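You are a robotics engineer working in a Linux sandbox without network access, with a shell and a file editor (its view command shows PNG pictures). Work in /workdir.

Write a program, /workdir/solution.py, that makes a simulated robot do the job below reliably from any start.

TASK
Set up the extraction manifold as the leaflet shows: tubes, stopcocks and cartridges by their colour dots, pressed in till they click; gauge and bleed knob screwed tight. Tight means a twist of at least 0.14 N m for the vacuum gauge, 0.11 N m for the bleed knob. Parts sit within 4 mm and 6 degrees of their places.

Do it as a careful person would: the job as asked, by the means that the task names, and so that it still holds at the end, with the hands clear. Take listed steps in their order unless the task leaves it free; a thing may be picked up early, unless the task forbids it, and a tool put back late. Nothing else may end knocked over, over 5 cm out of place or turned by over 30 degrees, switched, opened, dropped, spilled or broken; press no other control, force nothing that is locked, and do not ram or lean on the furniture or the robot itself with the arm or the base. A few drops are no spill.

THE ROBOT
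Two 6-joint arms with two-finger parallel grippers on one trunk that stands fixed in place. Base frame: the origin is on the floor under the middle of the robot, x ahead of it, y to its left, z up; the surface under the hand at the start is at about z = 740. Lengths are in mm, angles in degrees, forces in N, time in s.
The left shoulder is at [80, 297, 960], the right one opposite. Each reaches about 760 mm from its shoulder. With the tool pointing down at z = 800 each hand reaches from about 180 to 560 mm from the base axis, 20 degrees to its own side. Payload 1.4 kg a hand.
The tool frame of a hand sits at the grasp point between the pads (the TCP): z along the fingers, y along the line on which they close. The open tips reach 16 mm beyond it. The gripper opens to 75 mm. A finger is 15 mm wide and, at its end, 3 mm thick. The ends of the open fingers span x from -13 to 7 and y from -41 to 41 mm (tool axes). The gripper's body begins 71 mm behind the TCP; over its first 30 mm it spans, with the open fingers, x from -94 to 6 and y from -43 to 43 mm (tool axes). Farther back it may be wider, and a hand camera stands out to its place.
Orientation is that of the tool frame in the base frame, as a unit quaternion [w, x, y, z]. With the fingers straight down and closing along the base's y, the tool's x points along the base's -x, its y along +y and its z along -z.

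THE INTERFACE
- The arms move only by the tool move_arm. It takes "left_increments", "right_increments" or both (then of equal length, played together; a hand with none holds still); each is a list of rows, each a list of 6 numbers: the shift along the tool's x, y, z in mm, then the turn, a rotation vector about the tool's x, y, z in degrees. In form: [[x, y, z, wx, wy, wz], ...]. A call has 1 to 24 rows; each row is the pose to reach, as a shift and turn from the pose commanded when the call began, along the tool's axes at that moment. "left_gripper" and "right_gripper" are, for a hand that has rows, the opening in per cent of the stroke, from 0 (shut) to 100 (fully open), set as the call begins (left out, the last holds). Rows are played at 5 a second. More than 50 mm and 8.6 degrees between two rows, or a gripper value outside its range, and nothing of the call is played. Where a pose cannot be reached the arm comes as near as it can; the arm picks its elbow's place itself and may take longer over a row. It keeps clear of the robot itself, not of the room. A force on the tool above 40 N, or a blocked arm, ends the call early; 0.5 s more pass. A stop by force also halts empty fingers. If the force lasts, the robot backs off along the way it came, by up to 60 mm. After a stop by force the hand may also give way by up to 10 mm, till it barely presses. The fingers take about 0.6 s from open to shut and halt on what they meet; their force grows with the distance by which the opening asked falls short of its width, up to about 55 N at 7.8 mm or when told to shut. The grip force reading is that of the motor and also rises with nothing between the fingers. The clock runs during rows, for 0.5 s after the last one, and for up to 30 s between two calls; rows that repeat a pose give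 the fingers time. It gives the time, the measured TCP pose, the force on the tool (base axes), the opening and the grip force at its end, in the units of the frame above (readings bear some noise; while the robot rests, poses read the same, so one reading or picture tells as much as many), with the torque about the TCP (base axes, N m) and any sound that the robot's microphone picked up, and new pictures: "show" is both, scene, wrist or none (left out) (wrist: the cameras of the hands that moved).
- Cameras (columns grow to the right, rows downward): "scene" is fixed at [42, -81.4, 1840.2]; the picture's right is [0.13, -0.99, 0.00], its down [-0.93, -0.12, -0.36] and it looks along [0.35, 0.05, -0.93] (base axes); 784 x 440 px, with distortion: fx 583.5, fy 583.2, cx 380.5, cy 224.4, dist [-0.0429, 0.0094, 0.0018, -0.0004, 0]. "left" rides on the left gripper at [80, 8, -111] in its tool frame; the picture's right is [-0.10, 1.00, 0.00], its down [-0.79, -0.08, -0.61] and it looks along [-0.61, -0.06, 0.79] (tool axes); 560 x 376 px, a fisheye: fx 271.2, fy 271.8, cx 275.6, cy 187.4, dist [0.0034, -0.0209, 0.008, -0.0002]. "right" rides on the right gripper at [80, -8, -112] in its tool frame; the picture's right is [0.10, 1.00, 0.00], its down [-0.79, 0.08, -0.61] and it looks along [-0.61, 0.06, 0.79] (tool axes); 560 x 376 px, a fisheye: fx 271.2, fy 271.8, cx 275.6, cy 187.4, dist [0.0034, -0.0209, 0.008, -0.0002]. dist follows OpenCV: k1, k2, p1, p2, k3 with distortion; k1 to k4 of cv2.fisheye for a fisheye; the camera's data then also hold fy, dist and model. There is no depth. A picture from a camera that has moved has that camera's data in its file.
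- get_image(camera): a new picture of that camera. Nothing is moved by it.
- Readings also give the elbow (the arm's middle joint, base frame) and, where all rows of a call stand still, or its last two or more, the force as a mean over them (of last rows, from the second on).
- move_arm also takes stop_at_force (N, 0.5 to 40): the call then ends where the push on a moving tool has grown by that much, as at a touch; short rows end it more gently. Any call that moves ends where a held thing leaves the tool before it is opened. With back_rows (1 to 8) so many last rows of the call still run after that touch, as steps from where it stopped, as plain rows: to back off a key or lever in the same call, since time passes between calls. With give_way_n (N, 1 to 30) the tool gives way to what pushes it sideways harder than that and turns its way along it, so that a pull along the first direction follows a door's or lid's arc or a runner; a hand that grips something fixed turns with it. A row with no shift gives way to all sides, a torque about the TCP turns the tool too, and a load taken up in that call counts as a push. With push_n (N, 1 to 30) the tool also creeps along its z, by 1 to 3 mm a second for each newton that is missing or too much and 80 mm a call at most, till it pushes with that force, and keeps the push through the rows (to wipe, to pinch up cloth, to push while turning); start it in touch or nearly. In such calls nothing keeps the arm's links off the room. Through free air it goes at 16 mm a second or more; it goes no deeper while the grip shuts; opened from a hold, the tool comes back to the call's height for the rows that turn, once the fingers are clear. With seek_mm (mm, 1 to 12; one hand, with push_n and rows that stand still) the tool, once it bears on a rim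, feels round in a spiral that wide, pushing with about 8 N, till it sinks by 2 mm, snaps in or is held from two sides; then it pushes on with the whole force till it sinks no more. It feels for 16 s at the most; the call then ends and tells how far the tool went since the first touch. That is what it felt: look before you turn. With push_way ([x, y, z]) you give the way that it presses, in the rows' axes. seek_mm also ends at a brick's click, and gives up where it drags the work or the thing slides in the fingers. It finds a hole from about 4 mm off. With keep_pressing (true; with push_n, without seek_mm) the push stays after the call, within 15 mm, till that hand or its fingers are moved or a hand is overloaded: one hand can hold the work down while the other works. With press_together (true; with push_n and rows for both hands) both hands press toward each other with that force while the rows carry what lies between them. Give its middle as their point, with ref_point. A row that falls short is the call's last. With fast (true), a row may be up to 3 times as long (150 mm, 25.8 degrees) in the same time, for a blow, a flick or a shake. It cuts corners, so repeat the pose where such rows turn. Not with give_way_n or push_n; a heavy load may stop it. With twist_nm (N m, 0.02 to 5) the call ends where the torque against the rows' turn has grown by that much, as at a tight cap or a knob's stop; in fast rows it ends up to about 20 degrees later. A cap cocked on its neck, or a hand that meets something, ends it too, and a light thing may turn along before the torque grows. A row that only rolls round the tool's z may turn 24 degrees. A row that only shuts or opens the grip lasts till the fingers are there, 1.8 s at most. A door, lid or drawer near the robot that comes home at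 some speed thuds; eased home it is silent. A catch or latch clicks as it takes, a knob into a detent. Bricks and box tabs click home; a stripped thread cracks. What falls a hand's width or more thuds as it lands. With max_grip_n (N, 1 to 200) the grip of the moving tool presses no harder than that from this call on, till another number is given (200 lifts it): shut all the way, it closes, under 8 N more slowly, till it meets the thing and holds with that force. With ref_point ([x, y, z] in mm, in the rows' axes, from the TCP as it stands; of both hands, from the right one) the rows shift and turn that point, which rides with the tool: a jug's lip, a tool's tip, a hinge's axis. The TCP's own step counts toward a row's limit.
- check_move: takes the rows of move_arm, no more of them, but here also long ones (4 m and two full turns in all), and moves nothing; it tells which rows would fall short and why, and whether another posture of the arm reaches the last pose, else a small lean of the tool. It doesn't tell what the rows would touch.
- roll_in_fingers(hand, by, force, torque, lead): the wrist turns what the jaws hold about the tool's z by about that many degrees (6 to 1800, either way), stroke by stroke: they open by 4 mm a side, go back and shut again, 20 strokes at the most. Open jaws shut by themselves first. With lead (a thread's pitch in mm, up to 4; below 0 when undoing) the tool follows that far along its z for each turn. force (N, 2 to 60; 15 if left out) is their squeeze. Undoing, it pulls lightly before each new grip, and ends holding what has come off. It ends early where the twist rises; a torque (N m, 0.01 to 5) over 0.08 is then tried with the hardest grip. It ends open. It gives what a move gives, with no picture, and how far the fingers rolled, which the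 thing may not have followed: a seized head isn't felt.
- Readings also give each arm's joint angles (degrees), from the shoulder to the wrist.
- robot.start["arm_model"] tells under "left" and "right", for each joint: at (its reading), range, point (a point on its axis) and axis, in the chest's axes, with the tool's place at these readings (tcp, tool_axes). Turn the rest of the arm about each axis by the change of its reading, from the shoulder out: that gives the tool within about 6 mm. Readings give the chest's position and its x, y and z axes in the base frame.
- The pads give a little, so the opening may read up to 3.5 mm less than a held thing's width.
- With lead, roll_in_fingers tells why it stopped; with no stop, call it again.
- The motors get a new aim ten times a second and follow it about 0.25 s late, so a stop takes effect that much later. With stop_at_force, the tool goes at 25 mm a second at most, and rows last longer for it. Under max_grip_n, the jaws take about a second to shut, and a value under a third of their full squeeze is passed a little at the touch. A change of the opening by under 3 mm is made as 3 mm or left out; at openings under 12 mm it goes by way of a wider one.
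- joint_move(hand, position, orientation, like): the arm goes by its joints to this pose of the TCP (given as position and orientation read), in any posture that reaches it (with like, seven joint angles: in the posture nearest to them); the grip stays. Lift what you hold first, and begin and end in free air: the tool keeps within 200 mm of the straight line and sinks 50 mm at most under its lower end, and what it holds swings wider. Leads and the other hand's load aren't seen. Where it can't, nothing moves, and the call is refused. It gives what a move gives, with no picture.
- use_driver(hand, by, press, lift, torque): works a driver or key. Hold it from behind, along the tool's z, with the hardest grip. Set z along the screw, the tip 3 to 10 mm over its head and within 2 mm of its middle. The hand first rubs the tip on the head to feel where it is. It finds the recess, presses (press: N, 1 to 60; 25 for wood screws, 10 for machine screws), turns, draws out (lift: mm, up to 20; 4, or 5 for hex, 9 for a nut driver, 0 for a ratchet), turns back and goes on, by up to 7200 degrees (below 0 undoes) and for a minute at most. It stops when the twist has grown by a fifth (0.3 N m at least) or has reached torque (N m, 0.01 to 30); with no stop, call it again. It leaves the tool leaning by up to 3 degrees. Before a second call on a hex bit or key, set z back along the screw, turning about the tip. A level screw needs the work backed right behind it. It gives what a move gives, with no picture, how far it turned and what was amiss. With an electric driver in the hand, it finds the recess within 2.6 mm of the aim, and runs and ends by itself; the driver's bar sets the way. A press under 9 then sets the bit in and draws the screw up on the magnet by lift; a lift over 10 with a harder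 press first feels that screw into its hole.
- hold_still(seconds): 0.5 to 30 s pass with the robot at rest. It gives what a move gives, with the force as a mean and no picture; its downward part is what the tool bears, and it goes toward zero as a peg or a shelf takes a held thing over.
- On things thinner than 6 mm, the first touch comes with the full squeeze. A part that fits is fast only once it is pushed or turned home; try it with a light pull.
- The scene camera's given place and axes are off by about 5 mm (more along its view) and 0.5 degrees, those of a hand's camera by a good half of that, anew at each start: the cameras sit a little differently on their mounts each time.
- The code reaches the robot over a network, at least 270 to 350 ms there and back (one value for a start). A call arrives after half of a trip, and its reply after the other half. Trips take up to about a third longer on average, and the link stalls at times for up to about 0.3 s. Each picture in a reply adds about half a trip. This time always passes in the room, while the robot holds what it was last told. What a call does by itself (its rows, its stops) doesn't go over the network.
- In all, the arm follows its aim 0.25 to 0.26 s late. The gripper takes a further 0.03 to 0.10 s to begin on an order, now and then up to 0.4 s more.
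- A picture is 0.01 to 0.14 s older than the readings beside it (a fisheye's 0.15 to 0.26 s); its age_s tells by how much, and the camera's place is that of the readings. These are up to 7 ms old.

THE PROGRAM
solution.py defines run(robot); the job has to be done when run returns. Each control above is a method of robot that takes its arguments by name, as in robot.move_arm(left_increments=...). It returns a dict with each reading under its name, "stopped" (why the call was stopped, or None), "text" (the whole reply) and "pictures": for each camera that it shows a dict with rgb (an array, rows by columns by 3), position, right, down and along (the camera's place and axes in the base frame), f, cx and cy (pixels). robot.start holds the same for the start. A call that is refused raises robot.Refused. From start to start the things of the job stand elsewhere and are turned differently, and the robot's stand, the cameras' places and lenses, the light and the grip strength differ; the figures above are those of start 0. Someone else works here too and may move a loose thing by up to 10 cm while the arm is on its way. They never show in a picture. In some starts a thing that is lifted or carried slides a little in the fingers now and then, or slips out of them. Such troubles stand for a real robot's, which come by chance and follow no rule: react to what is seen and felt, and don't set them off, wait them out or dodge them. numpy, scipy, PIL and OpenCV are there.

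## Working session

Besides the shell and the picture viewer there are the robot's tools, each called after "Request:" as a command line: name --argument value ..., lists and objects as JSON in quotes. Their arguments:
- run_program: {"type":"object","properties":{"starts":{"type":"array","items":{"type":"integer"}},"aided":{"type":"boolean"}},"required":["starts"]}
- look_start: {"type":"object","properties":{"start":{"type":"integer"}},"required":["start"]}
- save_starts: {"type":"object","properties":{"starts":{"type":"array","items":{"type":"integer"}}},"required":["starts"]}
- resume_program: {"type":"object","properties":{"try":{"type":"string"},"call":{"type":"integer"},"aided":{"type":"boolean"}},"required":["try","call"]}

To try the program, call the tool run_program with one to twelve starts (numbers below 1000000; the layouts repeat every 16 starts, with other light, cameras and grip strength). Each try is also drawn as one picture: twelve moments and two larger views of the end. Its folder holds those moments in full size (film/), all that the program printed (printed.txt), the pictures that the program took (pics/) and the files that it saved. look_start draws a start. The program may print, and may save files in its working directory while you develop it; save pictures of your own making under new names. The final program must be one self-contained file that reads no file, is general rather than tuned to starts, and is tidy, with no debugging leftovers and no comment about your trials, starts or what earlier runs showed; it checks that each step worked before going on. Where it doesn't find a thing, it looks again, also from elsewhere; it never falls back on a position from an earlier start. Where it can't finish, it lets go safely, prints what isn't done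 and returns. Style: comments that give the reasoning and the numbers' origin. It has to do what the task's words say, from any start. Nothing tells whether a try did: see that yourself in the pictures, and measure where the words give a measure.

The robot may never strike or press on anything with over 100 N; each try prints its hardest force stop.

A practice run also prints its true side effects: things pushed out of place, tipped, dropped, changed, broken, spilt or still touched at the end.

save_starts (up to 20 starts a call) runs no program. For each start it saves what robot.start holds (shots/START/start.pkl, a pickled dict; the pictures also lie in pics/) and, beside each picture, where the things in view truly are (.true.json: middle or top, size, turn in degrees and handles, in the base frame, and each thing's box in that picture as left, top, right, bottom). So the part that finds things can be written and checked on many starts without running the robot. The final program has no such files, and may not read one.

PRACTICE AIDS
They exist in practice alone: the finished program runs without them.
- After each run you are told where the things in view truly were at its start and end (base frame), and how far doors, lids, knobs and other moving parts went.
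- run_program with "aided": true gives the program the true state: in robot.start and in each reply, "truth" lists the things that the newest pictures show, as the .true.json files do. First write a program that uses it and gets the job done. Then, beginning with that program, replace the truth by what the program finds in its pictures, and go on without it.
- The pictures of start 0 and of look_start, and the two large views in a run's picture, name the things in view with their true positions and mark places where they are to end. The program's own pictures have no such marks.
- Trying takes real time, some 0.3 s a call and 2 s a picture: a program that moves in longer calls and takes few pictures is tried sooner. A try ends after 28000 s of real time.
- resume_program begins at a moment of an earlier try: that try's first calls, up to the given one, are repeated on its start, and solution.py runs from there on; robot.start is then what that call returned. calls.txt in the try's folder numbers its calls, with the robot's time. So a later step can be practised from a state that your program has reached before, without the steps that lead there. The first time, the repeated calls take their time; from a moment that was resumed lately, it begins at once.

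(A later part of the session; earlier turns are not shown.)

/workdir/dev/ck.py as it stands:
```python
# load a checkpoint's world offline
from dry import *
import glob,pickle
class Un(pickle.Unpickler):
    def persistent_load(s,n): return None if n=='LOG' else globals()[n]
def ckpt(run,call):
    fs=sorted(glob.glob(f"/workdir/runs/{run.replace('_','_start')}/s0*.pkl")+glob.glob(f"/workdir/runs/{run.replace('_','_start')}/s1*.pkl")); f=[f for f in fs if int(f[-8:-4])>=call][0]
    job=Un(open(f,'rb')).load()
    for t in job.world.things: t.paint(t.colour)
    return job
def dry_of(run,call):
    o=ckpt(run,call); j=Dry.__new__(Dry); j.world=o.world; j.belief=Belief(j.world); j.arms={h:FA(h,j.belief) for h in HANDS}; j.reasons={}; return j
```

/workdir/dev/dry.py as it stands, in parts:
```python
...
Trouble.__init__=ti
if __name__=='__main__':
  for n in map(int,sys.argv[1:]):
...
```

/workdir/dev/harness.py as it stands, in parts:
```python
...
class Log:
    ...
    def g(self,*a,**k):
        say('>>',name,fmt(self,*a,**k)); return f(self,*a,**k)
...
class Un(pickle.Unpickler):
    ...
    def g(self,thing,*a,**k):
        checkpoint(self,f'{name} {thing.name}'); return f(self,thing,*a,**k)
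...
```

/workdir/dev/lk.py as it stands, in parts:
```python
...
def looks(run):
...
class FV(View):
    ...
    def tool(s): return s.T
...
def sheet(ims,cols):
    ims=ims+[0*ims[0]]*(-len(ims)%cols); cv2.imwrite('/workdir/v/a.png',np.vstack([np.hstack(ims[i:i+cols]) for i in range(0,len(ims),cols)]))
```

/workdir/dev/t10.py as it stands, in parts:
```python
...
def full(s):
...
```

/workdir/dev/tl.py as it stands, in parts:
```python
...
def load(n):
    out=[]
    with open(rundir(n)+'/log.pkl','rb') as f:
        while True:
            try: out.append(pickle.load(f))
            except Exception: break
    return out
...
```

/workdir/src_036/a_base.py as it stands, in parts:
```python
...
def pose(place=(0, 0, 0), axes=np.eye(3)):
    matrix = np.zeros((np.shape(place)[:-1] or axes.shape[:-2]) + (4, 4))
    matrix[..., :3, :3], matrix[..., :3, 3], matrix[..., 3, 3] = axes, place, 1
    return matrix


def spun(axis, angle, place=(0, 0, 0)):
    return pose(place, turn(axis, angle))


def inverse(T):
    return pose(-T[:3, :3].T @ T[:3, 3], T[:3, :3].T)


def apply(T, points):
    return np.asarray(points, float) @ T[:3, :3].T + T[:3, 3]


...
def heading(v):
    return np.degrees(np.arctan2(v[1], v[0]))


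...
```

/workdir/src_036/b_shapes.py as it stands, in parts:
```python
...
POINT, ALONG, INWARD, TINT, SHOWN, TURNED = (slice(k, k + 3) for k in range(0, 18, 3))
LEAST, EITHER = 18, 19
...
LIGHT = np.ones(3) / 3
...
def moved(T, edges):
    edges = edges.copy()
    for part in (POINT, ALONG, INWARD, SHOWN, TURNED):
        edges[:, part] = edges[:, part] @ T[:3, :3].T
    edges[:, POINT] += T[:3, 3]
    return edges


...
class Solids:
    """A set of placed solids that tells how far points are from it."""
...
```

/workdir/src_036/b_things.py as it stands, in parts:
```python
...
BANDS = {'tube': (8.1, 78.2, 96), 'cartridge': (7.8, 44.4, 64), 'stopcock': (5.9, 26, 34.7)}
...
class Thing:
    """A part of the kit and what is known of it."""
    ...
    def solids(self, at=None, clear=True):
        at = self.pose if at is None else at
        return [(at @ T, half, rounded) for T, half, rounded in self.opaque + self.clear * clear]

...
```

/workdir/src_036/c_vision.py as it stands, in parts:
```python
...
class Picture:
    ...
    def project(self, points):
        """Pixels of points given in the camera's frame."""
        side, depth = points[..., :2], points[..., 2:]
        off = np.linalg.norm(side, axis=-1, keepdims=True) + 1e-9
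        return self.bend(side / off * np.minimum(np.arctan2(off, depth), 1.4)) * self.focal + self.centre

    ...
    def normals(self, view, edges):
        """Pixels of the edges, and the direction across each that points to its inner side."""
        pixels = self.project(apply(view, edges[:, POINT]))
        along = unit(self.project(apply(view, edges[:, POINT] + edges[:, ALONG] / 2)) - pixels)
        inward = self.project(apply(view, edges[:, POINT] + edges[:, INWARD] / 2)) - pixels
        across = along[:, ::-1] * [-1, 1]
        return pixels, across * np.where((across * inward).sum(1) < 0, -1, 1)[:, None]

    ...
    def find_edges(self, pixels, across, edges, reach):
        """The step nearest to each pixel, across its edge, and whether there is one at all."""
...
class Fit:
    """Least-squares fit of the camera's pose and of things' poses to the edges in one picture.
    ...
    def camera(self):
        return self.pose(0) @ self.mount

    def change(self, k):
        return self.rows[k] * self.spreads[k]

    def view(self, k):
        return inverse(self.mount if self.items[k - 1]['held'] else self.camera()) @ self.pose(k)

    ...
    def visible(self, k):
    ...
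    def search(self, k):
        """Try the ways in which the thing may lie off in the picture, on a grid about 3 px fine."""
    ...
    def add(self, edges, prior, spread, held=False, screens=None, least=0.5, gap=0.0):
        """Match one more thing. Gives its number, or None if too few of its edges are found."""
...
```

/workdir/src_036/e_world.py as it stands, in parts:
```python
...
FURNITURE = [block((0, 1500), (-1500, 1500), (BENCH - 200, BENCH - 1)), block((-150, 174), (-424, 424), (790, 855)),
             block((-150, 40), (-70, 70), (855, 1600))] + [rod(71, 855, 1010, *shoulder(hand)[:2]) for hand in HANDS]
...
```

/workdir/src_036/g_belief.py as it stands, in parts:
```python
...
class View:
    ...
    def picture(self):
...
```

View /workdir/v/a.png

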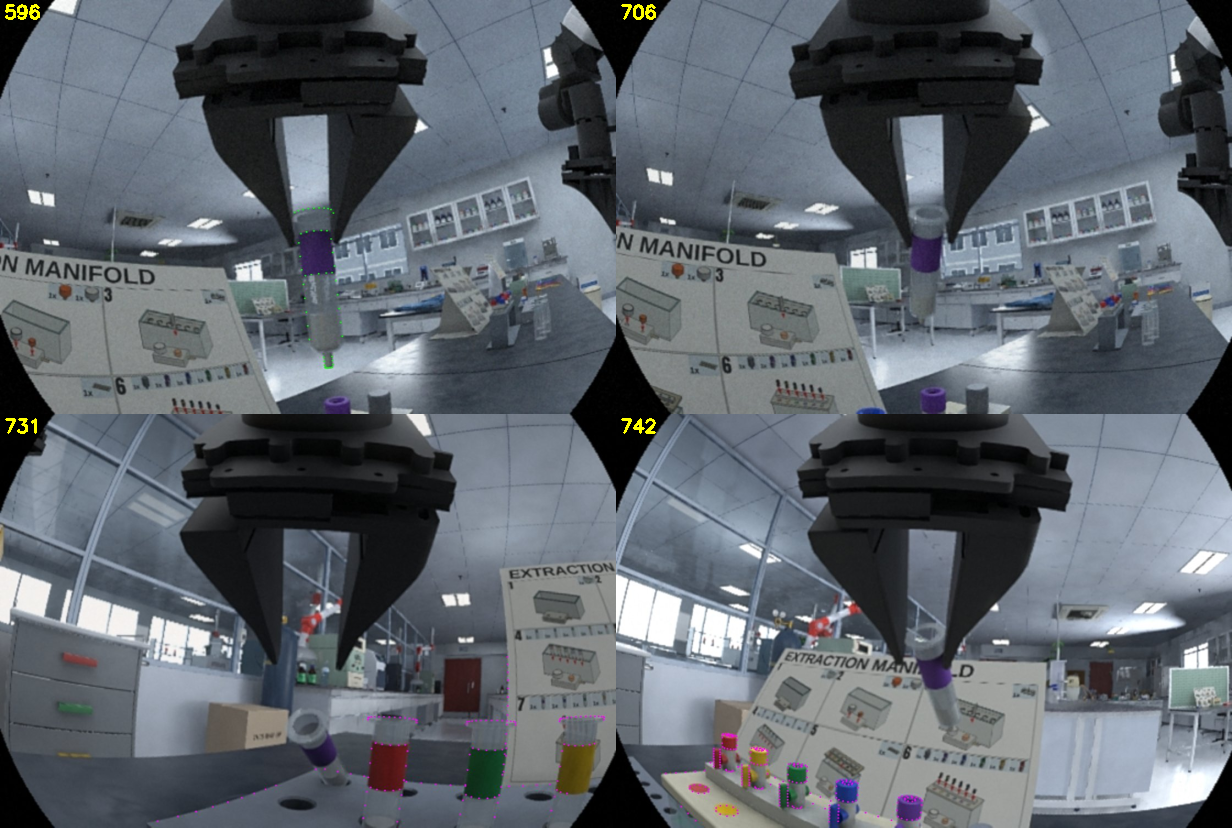

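```bash
cd /workdir/dev; grep -n "looks.pkl" harness.py | cut -c200-600; cat > t113.py <<'E'
# held looks: draw found / missing edges at the recorded hold
from lk import *
def thing_of(name):
    p=name.split(); return Thing(p[-1],p[0] if len(p)>1 else None)
def heldfit(v,thing,grasp,spread,world):
    arm=v.arm; pads=spun(1,heading(grasp[[2,0],2]),(0,0,8))
    edges=moved(inverse(pads)@grasp,thing.edges); edges[edges[:,TINT].min(1)>0,EITHER]=1
    screens=Solids(thing.solids(v.tool()@grasp,False)+FURNITURE[1:])
    fit=Fit(v.picture(),v.tool(),arm.mount,[0]*6)
    k=fit.add(edges,pads,spread,True,screens,0.0,v.gap)
    return fit,(fit.pose(1)@inverse(pads)@grasp if k else None),pads
def draw(v,fit,hold,half=50,sc=4):
    T=v.tool()@hold; point=apply(T,(0,0,38))
    p=v.picture(); C=inverse(v.camera()); c=p.project(apply(C,point)); k=half*271/np.linalg.norm(apply(C,point)); z=half*sc/k
    M=np.array([[-z,0,half*sc*.6+z*c[0]],[0,-z,half*sc+z*c[1]]]); im=cv2.warpAffine((255*(p.rgb[:,:,::-1]/255)**.7).astype(np.uint8),M,(int(1.2*half*sc),2*half*sc),flags=cv2.INTER_CUBIC)
    if fit.items:
        it=fit.items[0]; good=it['matches'][0][np.abs(it['misses'])<1]
        for e in fit.visible(1):
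            u=p.project(apply(fit.view(1),e[POINT])); ok=(np.abs(good-e[POINT]).sum(1)<1e-6).any()
            cv2.circle(im,tuple(np.rint((M@np.r_[u,1])*4).astype(int)),7,(0,255,0) if ok else (0,0,255),-1,cv2.LINE_AA,2)
    cv2.putText(im,f"{v.n} {fit.last['count']} {fit.last['share']:.2f}",(3,14),0,.5,(0,255,255),1); return im
if __name__=='__main__':
    ims=[]
    for a in sys.argv[1:]:
        run,ns=a.split(':'); L=looks(run); j=dry_of(run,300)
        for n in ns.split(','):
            r=L[int(n)]; v=FV(j,r); t=thing_of(r['load'])
            for sp in ((1.2,.5,.7,1,2.5,.7),(4,.5,4,1,8,.7)):
                fit,hold,pads=heldfit(v,t,r['grasp'],sp,j.world); print(run,n,fit.last['count'],round(fit.last['share'],2),fit.change(1).round(1) if hold is not None else None)
                ims.append(draw(v,fit,r['grasp']))
    sheet(ims,6)
E
OMP_NUM_THREADS=1 python t113.py 036_126:353,362 036_136:706,742 036_121:341,343 2>&1 | tail -14; grep -n "HELD" ../runs/036_start121/trace.txt | awk -F'[][ ]' '$2>329 && $2<350' | cut -c1-40
```

```text
e,spread=self.belief.spread(arm.hand,view.joints),things={t.name:(t.pose,t.seat and t.seat.name,t.depth) for t in self.world.placed()}),f)
036_126 353 15 0.32 [ 1.  0.  0. -0. -3.  0.]
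036_126 353 21 0.45 [0. 1. 4. 0. 6. 0.]
036_126 362 18 0.37 [ 1.  0.  0. -1. -4.  0.]
036_126 362 21 0.44 [  4.   1.   5.   1. -10.   0.]
036_136 706 11 0.22 [-0.  0. -0. -0.  2. -0.]
036_136 706 15 0.33 [-2.  1. -0.  2.  5. -0.]
036_136 742 12 0.24 [-0.  0.  0.  0.  0.  0.]
036_136 742 18 0.34 [  4.  -0.   0.  -1. -18.  -0.]
Traceback (most recent call last):
  File "/workdir/dev/t113.py", line 27, in <module>
    r=L[int(n)]; v=FV(j,r); t=thing_of(r['load'])
      ~^^^^^^^^
KeyError: 341
459:[342 1691s] look l d [-0.4  0.5  0.6
461:[344 1695s] look l d [-0.   0.  -0.1
```

```bash
cd /workdir/dev; OMP_NUM_THREADS=1 python t113.py 036_126:353,362 036_136:706,742 036_121:342,344 2>&1 | tail -4
```

```text
036_121 342 23 0.46 [ 0.  1.  0.  1. -1.  0.]
036_121 342 24 0.48 [ 0.  1.  0.  1. -1.  0.]
036_121 344 22 0.44 [-0.  1.  0.  1. -1.  0.]
036_121 344 21 0.42 [-1.  1.  0.  1. -2.  0.]
```

View /workdir/v/a.png

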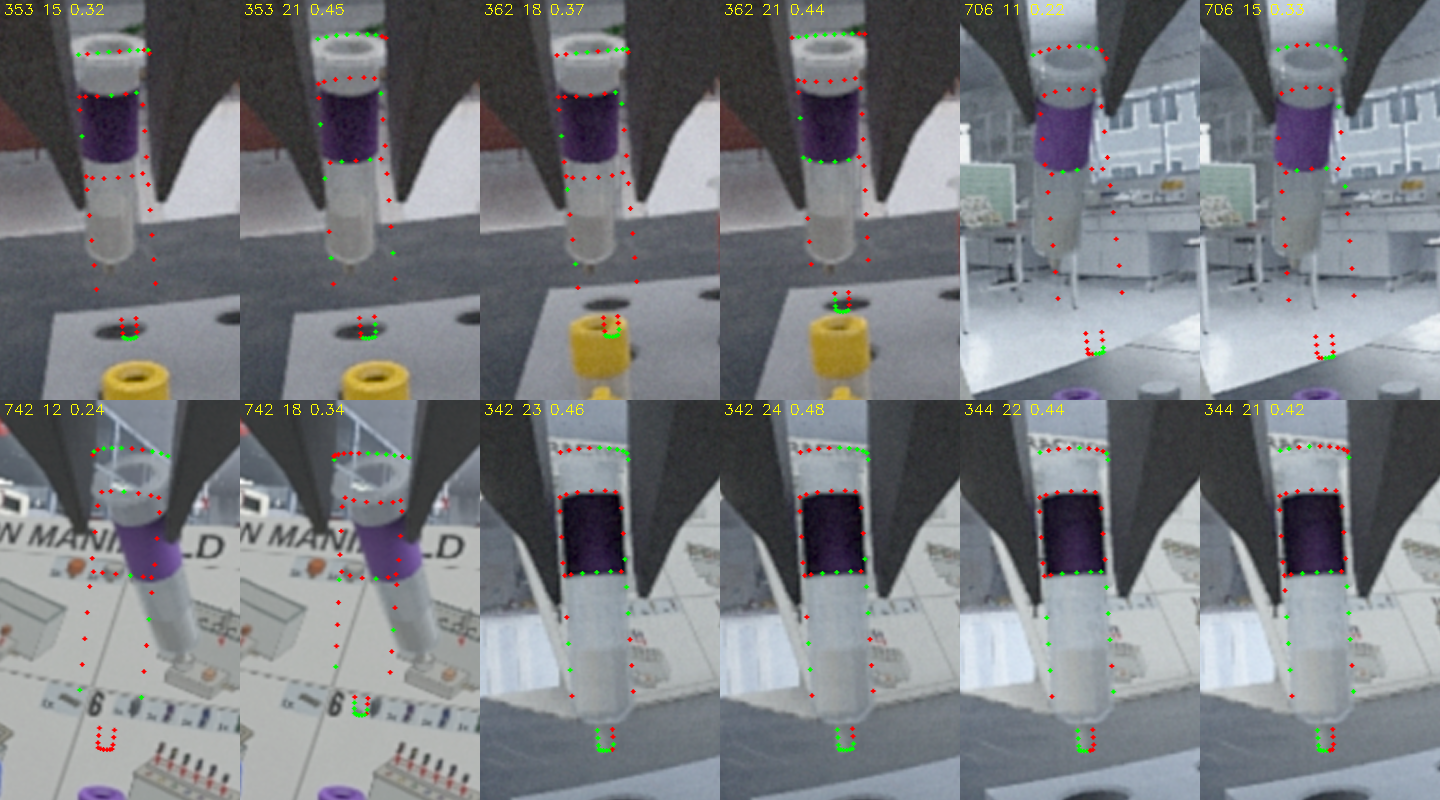

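```bash
cd /workdir/dev; ls ../runs/*/looks.pkl | cut -d/ -f3 | tr '\n' ' '; cat > t114.py <<'E'
from lk import *
out=[]
for f in sorted(glob.glob('/workdir/runs/03[46]*/looks.pkl')):
    run=f.split('/')[3].replace('start','')
    for n,r in looks(run).items():
        if r['load'] and 'data' in r and r['load'] not in ('lid','rack'): r['run']=run; out.append(r)
pickle.dump(out,open('held.pkl','wb')); print(len(out))
E
OMP_NUM_THREADS=1 python t114.py; ls -la held.pkl
python - <<'E'
import glob,re,collections
c=collections.Counter(); m=collections.Counter()
for f in glob.glob('/workdir/runs/03[46]*/trace.txt'):
    kind=None
    for l in open(f):
        x=re.search(r'>> put (?:\w+ )?(\w+)@',l)
        if x: kind=x.group(1)
        if 'HELD' in l: c[kind]+=1; m[kind]+='HELD?' in l
print(c,m)
E
```

```text
022_start0 022_start13 023_start11 023_start12 023_start15 023_start2 023_start3 023_start5 023_start6 023_start8 024_start12 024_start3 024_start33 024_start34 024_start36 024_start38 024_start39 024_start41 024_start42 024_start43 024_start46 024_start5 025_start38 026_start48 026_start49 026_start50 026_start51 026_start52 026_start53 026_start54 026_start56 026_start58 026_start60 026_start61 026_start62 027_start64 027_start65 027_start66 027_start67 027_start68 027_start70 027_start71 027_start72 027_start73 027_start75 027_start77 027_start79 028_start0 028_start1 028_start13 028_start2 028_start4 028_start6 028_start7 028_start9 029_start10 029_start11 029_start12 029_start14 029_start15 029_start3 029_start5 029_start8 030_start80 030_start81 030_start83 030_start85 030_start87 030_start88 030_start89 030_start90 030_start92 030_start93 030_start94 030_start95 031_start89 032_start89 033_start1 033_start15 033_start2 033_start6 033_start7 033_start89 034_start100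 034_start101 034_start103 034_start104 034_start105 034_start106 034_start109 034_start110 034_start111 034_start97 034_start98 034_start99 035_start56 035_start88 035_start99 036_start102 036_start107 036_start108 036_start115 036_start116 036_start120 036_start121 036_start122 036_start126 036_start131 036_start136 036_start96 1059
-rw-r--r-- 1 agent agent 358045575 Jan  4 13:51 held.pkl
Counter({'tube': 322, 'cartridge': 319, 'stopcock': 254, 'rack': 68, 'knob': 61, 'gauge': 58, 'lid': 53, 'plug': 49}) Counter({'cartridge': 42, 'stopcock': 5, 'tube': 3, 'gauge': 2, 'knob': 2, 'rack': 0, 'lid': 0, 'plug': 0})
```

```bash
cd /workdir/dev; cat > t115.py <<'E'
# variants of the held edges' tints: share at the nominal hold
from t113 import *
H=pickle.load(open('held.pkl','rb')); j=dry_of('036_126',300)
import collections
def variant(edges,k):
    edges=edges.copy(); pale=edges[:,TINT].min(1)>0; col=(edges[:,TINT].min(1)<0)&(edges[:,TINT].max(1)>0)
    edges[pale,EITHER]=1
    ends=col&(np.abs(edges[:,INWARD][:,2])>0.9)
    if k>=1: edges[ends,3:6]-=0.5*LIGHT
    if k>=2: edges[col&~ends,3:6]-=0.25*LIGHT
    if k>=3: edges[col&~ends,EITHER]=1
    return edges
res=collections.defaultdict(list)
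for r in H[::2]:
    t=thing_of(r['load'])
    if t.kind not in BANDS: continue
    v=FV(j,r); g=r['grasp']; pads=spun(1,heading(g[[2,0],2]),(0,0,8)); row=[]
    screens=Solids(t.solids(v.tool()@g,False)+FURNITURE[1:])
    for k in range(4):
        fit=Fit(v.picture(),v.tool(),r['mount'],[0]*6)
        ok=fit.add(moved(inverse(pads)@g,variant(t.edges,k)),pads,(1.2,.5,.7,1+35*abs(g[1,2]),2.5,4 if t.kind=='stopcock' else .7),True,screens,0,v.gap)
        row.append(np.r_[fit.last['share'],fit.change(1) if ok else np.full(6,np.nan)])
    res[t.kind,t.colour].append(row)
np.set_printoptions(precision=2,suppress=True,linewidth=200)
for k in sorted(res):
    a=np.array(res[k]); print(k,len(a),'median',np.median(a[:,:,0],0),'10%',np.percentile(a[:,:,0],10,axis=0))
for kind in BANDS:
    a=np.concatenate([res[k] for k in res if k[0]==kind])
    for k in range(4):
        x=a[:,k,1:]; m=np.nanmedian(x,0); print(kind,k,m,1.48*np.nanmedian(abs(x-m),0))
E
OMP_NUM_THREADS=1 python t115.py
```

```text
('cartridge', 'blue') 27 median [0.69 0.67 0.67 0.67] 10% [0.55 0.5  0.5  0.5 ]
('cartridge', 'green') 21 median [0.63 0.63 0.63 0.63] 10% [0.48 0.48 0.48 0.48]
('cartridge', 'purple') 68 median [0.57 0.58 0.58 0.58] 10% [0.2  0.2  0.2  0.19]
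('cartridge', 'red') 22 median [0.77 0.76 0.76 0.76] 10% [0.64 0.65 0.64 0.64]
('cartridge', 'yellow') 21 median [0.74 0.74 0.74 0.74] 10% [0.65 0.63 0.63 0.64]
('stopcock', 'blue') 29 median [0.68 0.65 0.64 0.64] 10% [0.5  0.43 0.43 0.43]
('stopcock', 'green') 23 median [0.61 0.63 0.63 0.63] 10% [0.5  0.51 0.53 0.53]
('stopcock', 'purple') 27 median [0.67 0.65 0.65 0.65] 10% [0.56 0.5  0.52 0.52]
('stopcock', 'red') 25 median [0.7  0.69 0.7  0.7 ] 10% [0.61 0.61 0.62 0.62]
('stopcock', 'yellow') 24 median [0.6  0.59 0.59 0.59] 10% [0.47 0.47 0.47 0.47]
('tube', 'blue') 26 median [0.78 0.79 0.79 0.79] 10% [0.71 0.69 0.67 0.67]
('tube', 'green') 25 median [0.85 0.85 0.83 0.83] 10% [0.66 0.66 0.66 0.66]
('tube', 'purple') 59 median [0.73 0.73 0.73 0.73] 10% [0.51 0.51 0.51 0.51]
('tube', 'red') 25 median [0.82 0.79 0.79 0.79] 10% [0.69 0.69 0.68 0.68]
('tube', 'yellow') 24 median [0.82 0.82 0.82 0.82] 10% [0.74 0.7  0.69 0.69]
tube 0 [ 0.07 -0.03  0.01 -0.06 -0.23 -0.  ] [0.41 0.1  0.32 0.2  0.8  0.  ]
tube 1 [ 0.03 -0.04  0.   -0.05 -0.25 -0.  ] [0.38 0.12 0.32 0.22 0.79 0.02]
tube 2 [ 0.03 -0.04  0.01 -0.04 -0.24 -0.  ] [0.37 0.12 0.32 0.22 0.78 0.02]
tube 3 [ 0.03 -0.04  0.01 -0.04 -0.24 -0.  ] [0.37 0.13 0.32 0.22 0.78 0.02]
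cartridge 0 [ 0.04 -0.05 -0.07 -0.06 -0.62  0.  ] [0.36 0.42 0.5  0.73 0.78 0.02]
cartridge 1 [ 0.03 -0.06 -0.06 -0.06 -0.65 -0.  ] [0.39 0.39 0.49 0.69 0.79 0.02]
cartridge 2 [ 0.03 -0.06 -0.06 -0.06 -0.65 -0.  ] [0.39 0.39 0.49 0.69 0.75 0.03]
cartridge 3 [ 0.04 -0.06 -0.06 -0.06 -0.65 -0.  ] [0.39 0.38 0.49 0.69 0.74 0.03]
stopcock 0 [-0.01 -0.01  0.04  0.04 -0.22  0.04] [0.5  0.1  0.38 0.16 0.37 0.93]
stopcock 1 [ 0.02 -0.02  0.05  0.06 -0.21 -0.03] [0.5  0.1  0.39 0.15 0.38 0.91]
stopcock 2 [ 0.01 -0.02  0.05  0.05 -0.21 -0.12] [0.48 0.1  0.39 0.16 0.41 0.91]
stopcock 3 [ 0.01 -0.02  0.03  0.05 -0.18 -0.12] [0.48 0.1  0.37 0.16 0.42 0.91]
```

```bash
cd /workdir/dev; cat > t116.py <<'E'
# residuals (mm, + = inward) per edge group of held parts
from t113 import *
H=pickle.load(open('held.pkl','rb')); j=dry_of('036_126',300)
import collections
res=collections.defaultdict(list)
for r in H[::2]:
    t=thing_of(r['load'])
    if t.kind not in sys.argv[1:]: continue
    v=FV(j,r); g=r['grasp']
    fit,hold,pads=heldfit(v,t,g,(1.2,.5,.7,1+35*abs(g[1,2]),2.5,4 if t.kind=='stopcock' else .7),None)
    if hold is None or fit.last['share']<.42: continue
    e=fit.visible(1); px,ac=fit.picture.normals(fit.view(1),e); found,there=fit.picture.find_edges(px,ac,e,3.5)
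    mm=((found-px)*ac).sum(1)*np.linalg.norm(apply(fit.view(1),e[:,POINT]),axis=1)/271
    loc=moved(inverse(g)@pads,e)
    for x,m,ok in zip(loc,mm,there):
        way='flank' if abs(x[ALONG][2])>.9 else 'end' if abs(x[INWARD][2])>.9 else 'rim'
        res[t.kind,round(np.hypot(*x[:2]),1),round(x[2],1),way].append(m if ok else np.nan)
for k in sorted(res):
    a=np.array(res[k]); m=np.nanmedian(a); print(*k,len(a),'found %.2f'%np.isfinite(a).mean(),'median %.2f sd %.2f'%(m,1.48*np.nanmedian(abs(a-m))))
E
OMP_NUM_THREADS=1 python t116.py cartridge stopcock tube
```

```text
cartridge 1.9 0.0 end 733 found 0.97 median 0.03 sd 0.24
cartridge 1.9 0.0 rim 22 found 1.00 median 0.12 sd 0.23
cartridge 1.9 1.0 flank 254 found 0.96 median 0.02 sd 0.25
cartridge 1.9 3.0 flank 246 found 0.96 median -0.08 sd 0.23
cartridge 1.9 5.0 flank 246 found 0.95 median -0.11 sd 0.28
cartridge 7.7 14.3 flank 262 found 0.98 median 0.01 sd 0.47
cartridge 7.7 20.9 flank 260 found 0.99 median 0.02 sd 0.46
cartridge 7.7 27.5 flank 260 found 0.96 median -0.03 sd 0.37
cartridge 7.7 34.1 flank 235 found 0.99 median -0.15 sd 0.48
cartridge 7.7 40.7 flank 253 found 0.99 median -0.64 sd 0.77
cartridge 7.8 44.4 end 745 found 0.87 median -0.02 sd 0.21
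cartridge 7.8 47.7 flank 249 found 0.71 median 0.32 sd 0.48
cartridge 7.8 54.2 flank 247 found 0.54 median 0.21 sd 0.46
cartridge 7.8 60.7 flank 253 found 0.45 median 0.08 sd 0.30
cartridge 7.8 64.0 end 754 found 0.54 median 0.03 sd 0.24
cartridge 10.5 73.2 flank 79 found 0.99 median 0.52 sd 0.80
cartridge 10.5 73.3 flank 9 found 1.00 median 0.01 sd 0.23
cartridge 10.5 74.0 end 620 found 0.98 median -0.01 sd 0.39
cartridge 10.5 74.0 rim 719 found 0.99 median -0.02 sd 0.28
stopcock 2.7 35.0 rim 868 found 0.91 median -0.27 sd 0.79
stopcock 5.9 26.0 end 594 found 0.94 median 0.00 sd 0.25
stopcock 5.9 28.2 flank 78 found 0.88 median 0.25 sd 0.20
stopcock 5.9 32.5 flank 112 found 0.57 median 0.22 sd 0.25
stopcock 5.9 34.7 end 9 found 0.56 median -0.44 sd 0.34
stopcock 5.9 34.7 rim 640 found 0.45 median 0.06 sd 0.44
stopcock 10.1 11.0 flank 3 found 1.00 median 0.24 sd 0.00
stopcock 10.1 13.0 flank 3 found 1.00 median -0.10 sd 0.01
stopcock 10.1 15.0 flank 3 found 1.00 median -0.18 sd 0.10
stopcock 10.1 17.0 flank 3 found 1.00 median 0.00 sd 0.01
stopcock 10.1 19.0 flank 3 found 1.00 median 0.10 sd 0.06
stopcock 10.1 21.0 flank 3 found 1.00 median 0.30 sd 0.01
stopcock 10.1 23.0 flank 90 found 0.90 median 0.15 sd 0.35
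stopcock 10.1 25.0 flank 123 found 0.98 median 0.04 sd 0.19
stopcock 14.1 11.0 flank 122 found 1.00 median 0.21 sd 0.14
stopcock 14.1 13.0 flank 122 found 1.00 median 0.08 sd 0.11
stopcock 14.1 15.0 flank 122 found 1.00 median 0.05 sd 0.11
stopcock 14.1 17.0 flank 122 found 1.00 median 0.02 sd 0.14
stopcock 14.1 19.0 flank 120 found 1.00 median -0.07 sd 0.23
stopcock 14.1 21.0 flank 102 found 1.00 median -0.13 sd 0.13
stopcock 14.1 23.0 flank 67 found 1.00 median -0.08 sd 0.14
stopcock 14.1 25.0 flank 34 found 1.00 median 0.08 sd 0.08
tube 8.1 13.3 flank 303 found 0.82 median 0.05 sd 0.23
tube 8.1 24.0 flank 287 found 0.83 median 0.01 sd 0.21
tube 8.1 34.7 flank 300 found 0.82 median 0.00 sd 0.25
tube 8.1 50.0 flank 294 found 0.95 median -0.08 sd 0.25
tube 8.1 70.0 flank 274 found 0.95 median -0.04 sd 0.22
tube 8.1 78.2 end 785 found 0.98 median -0.01 sd 0.16
tube 8.1 81.2 flank 101 found 0.87 median 0.10 sd 0.17
tube 8.1 87.1 flank 66 found 0.82 median 0.13 sd 0.20
tube 8.1 90.0 flank 102 found 0.83 median 0.05 sd 0.26
tube 8.1 93.0 flank 137 found 0.55 median 0.29 sd 0.35
tube 8.1 96.0 end 722 found 0.81 median -0.03 sd 0.15
tube 8.1 100.0 end 80 found 0.80 median 0.19 sd 1.18
tube 8.1 100.0 rim 846 found 0.96 median -0.00 sd 0.40
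```

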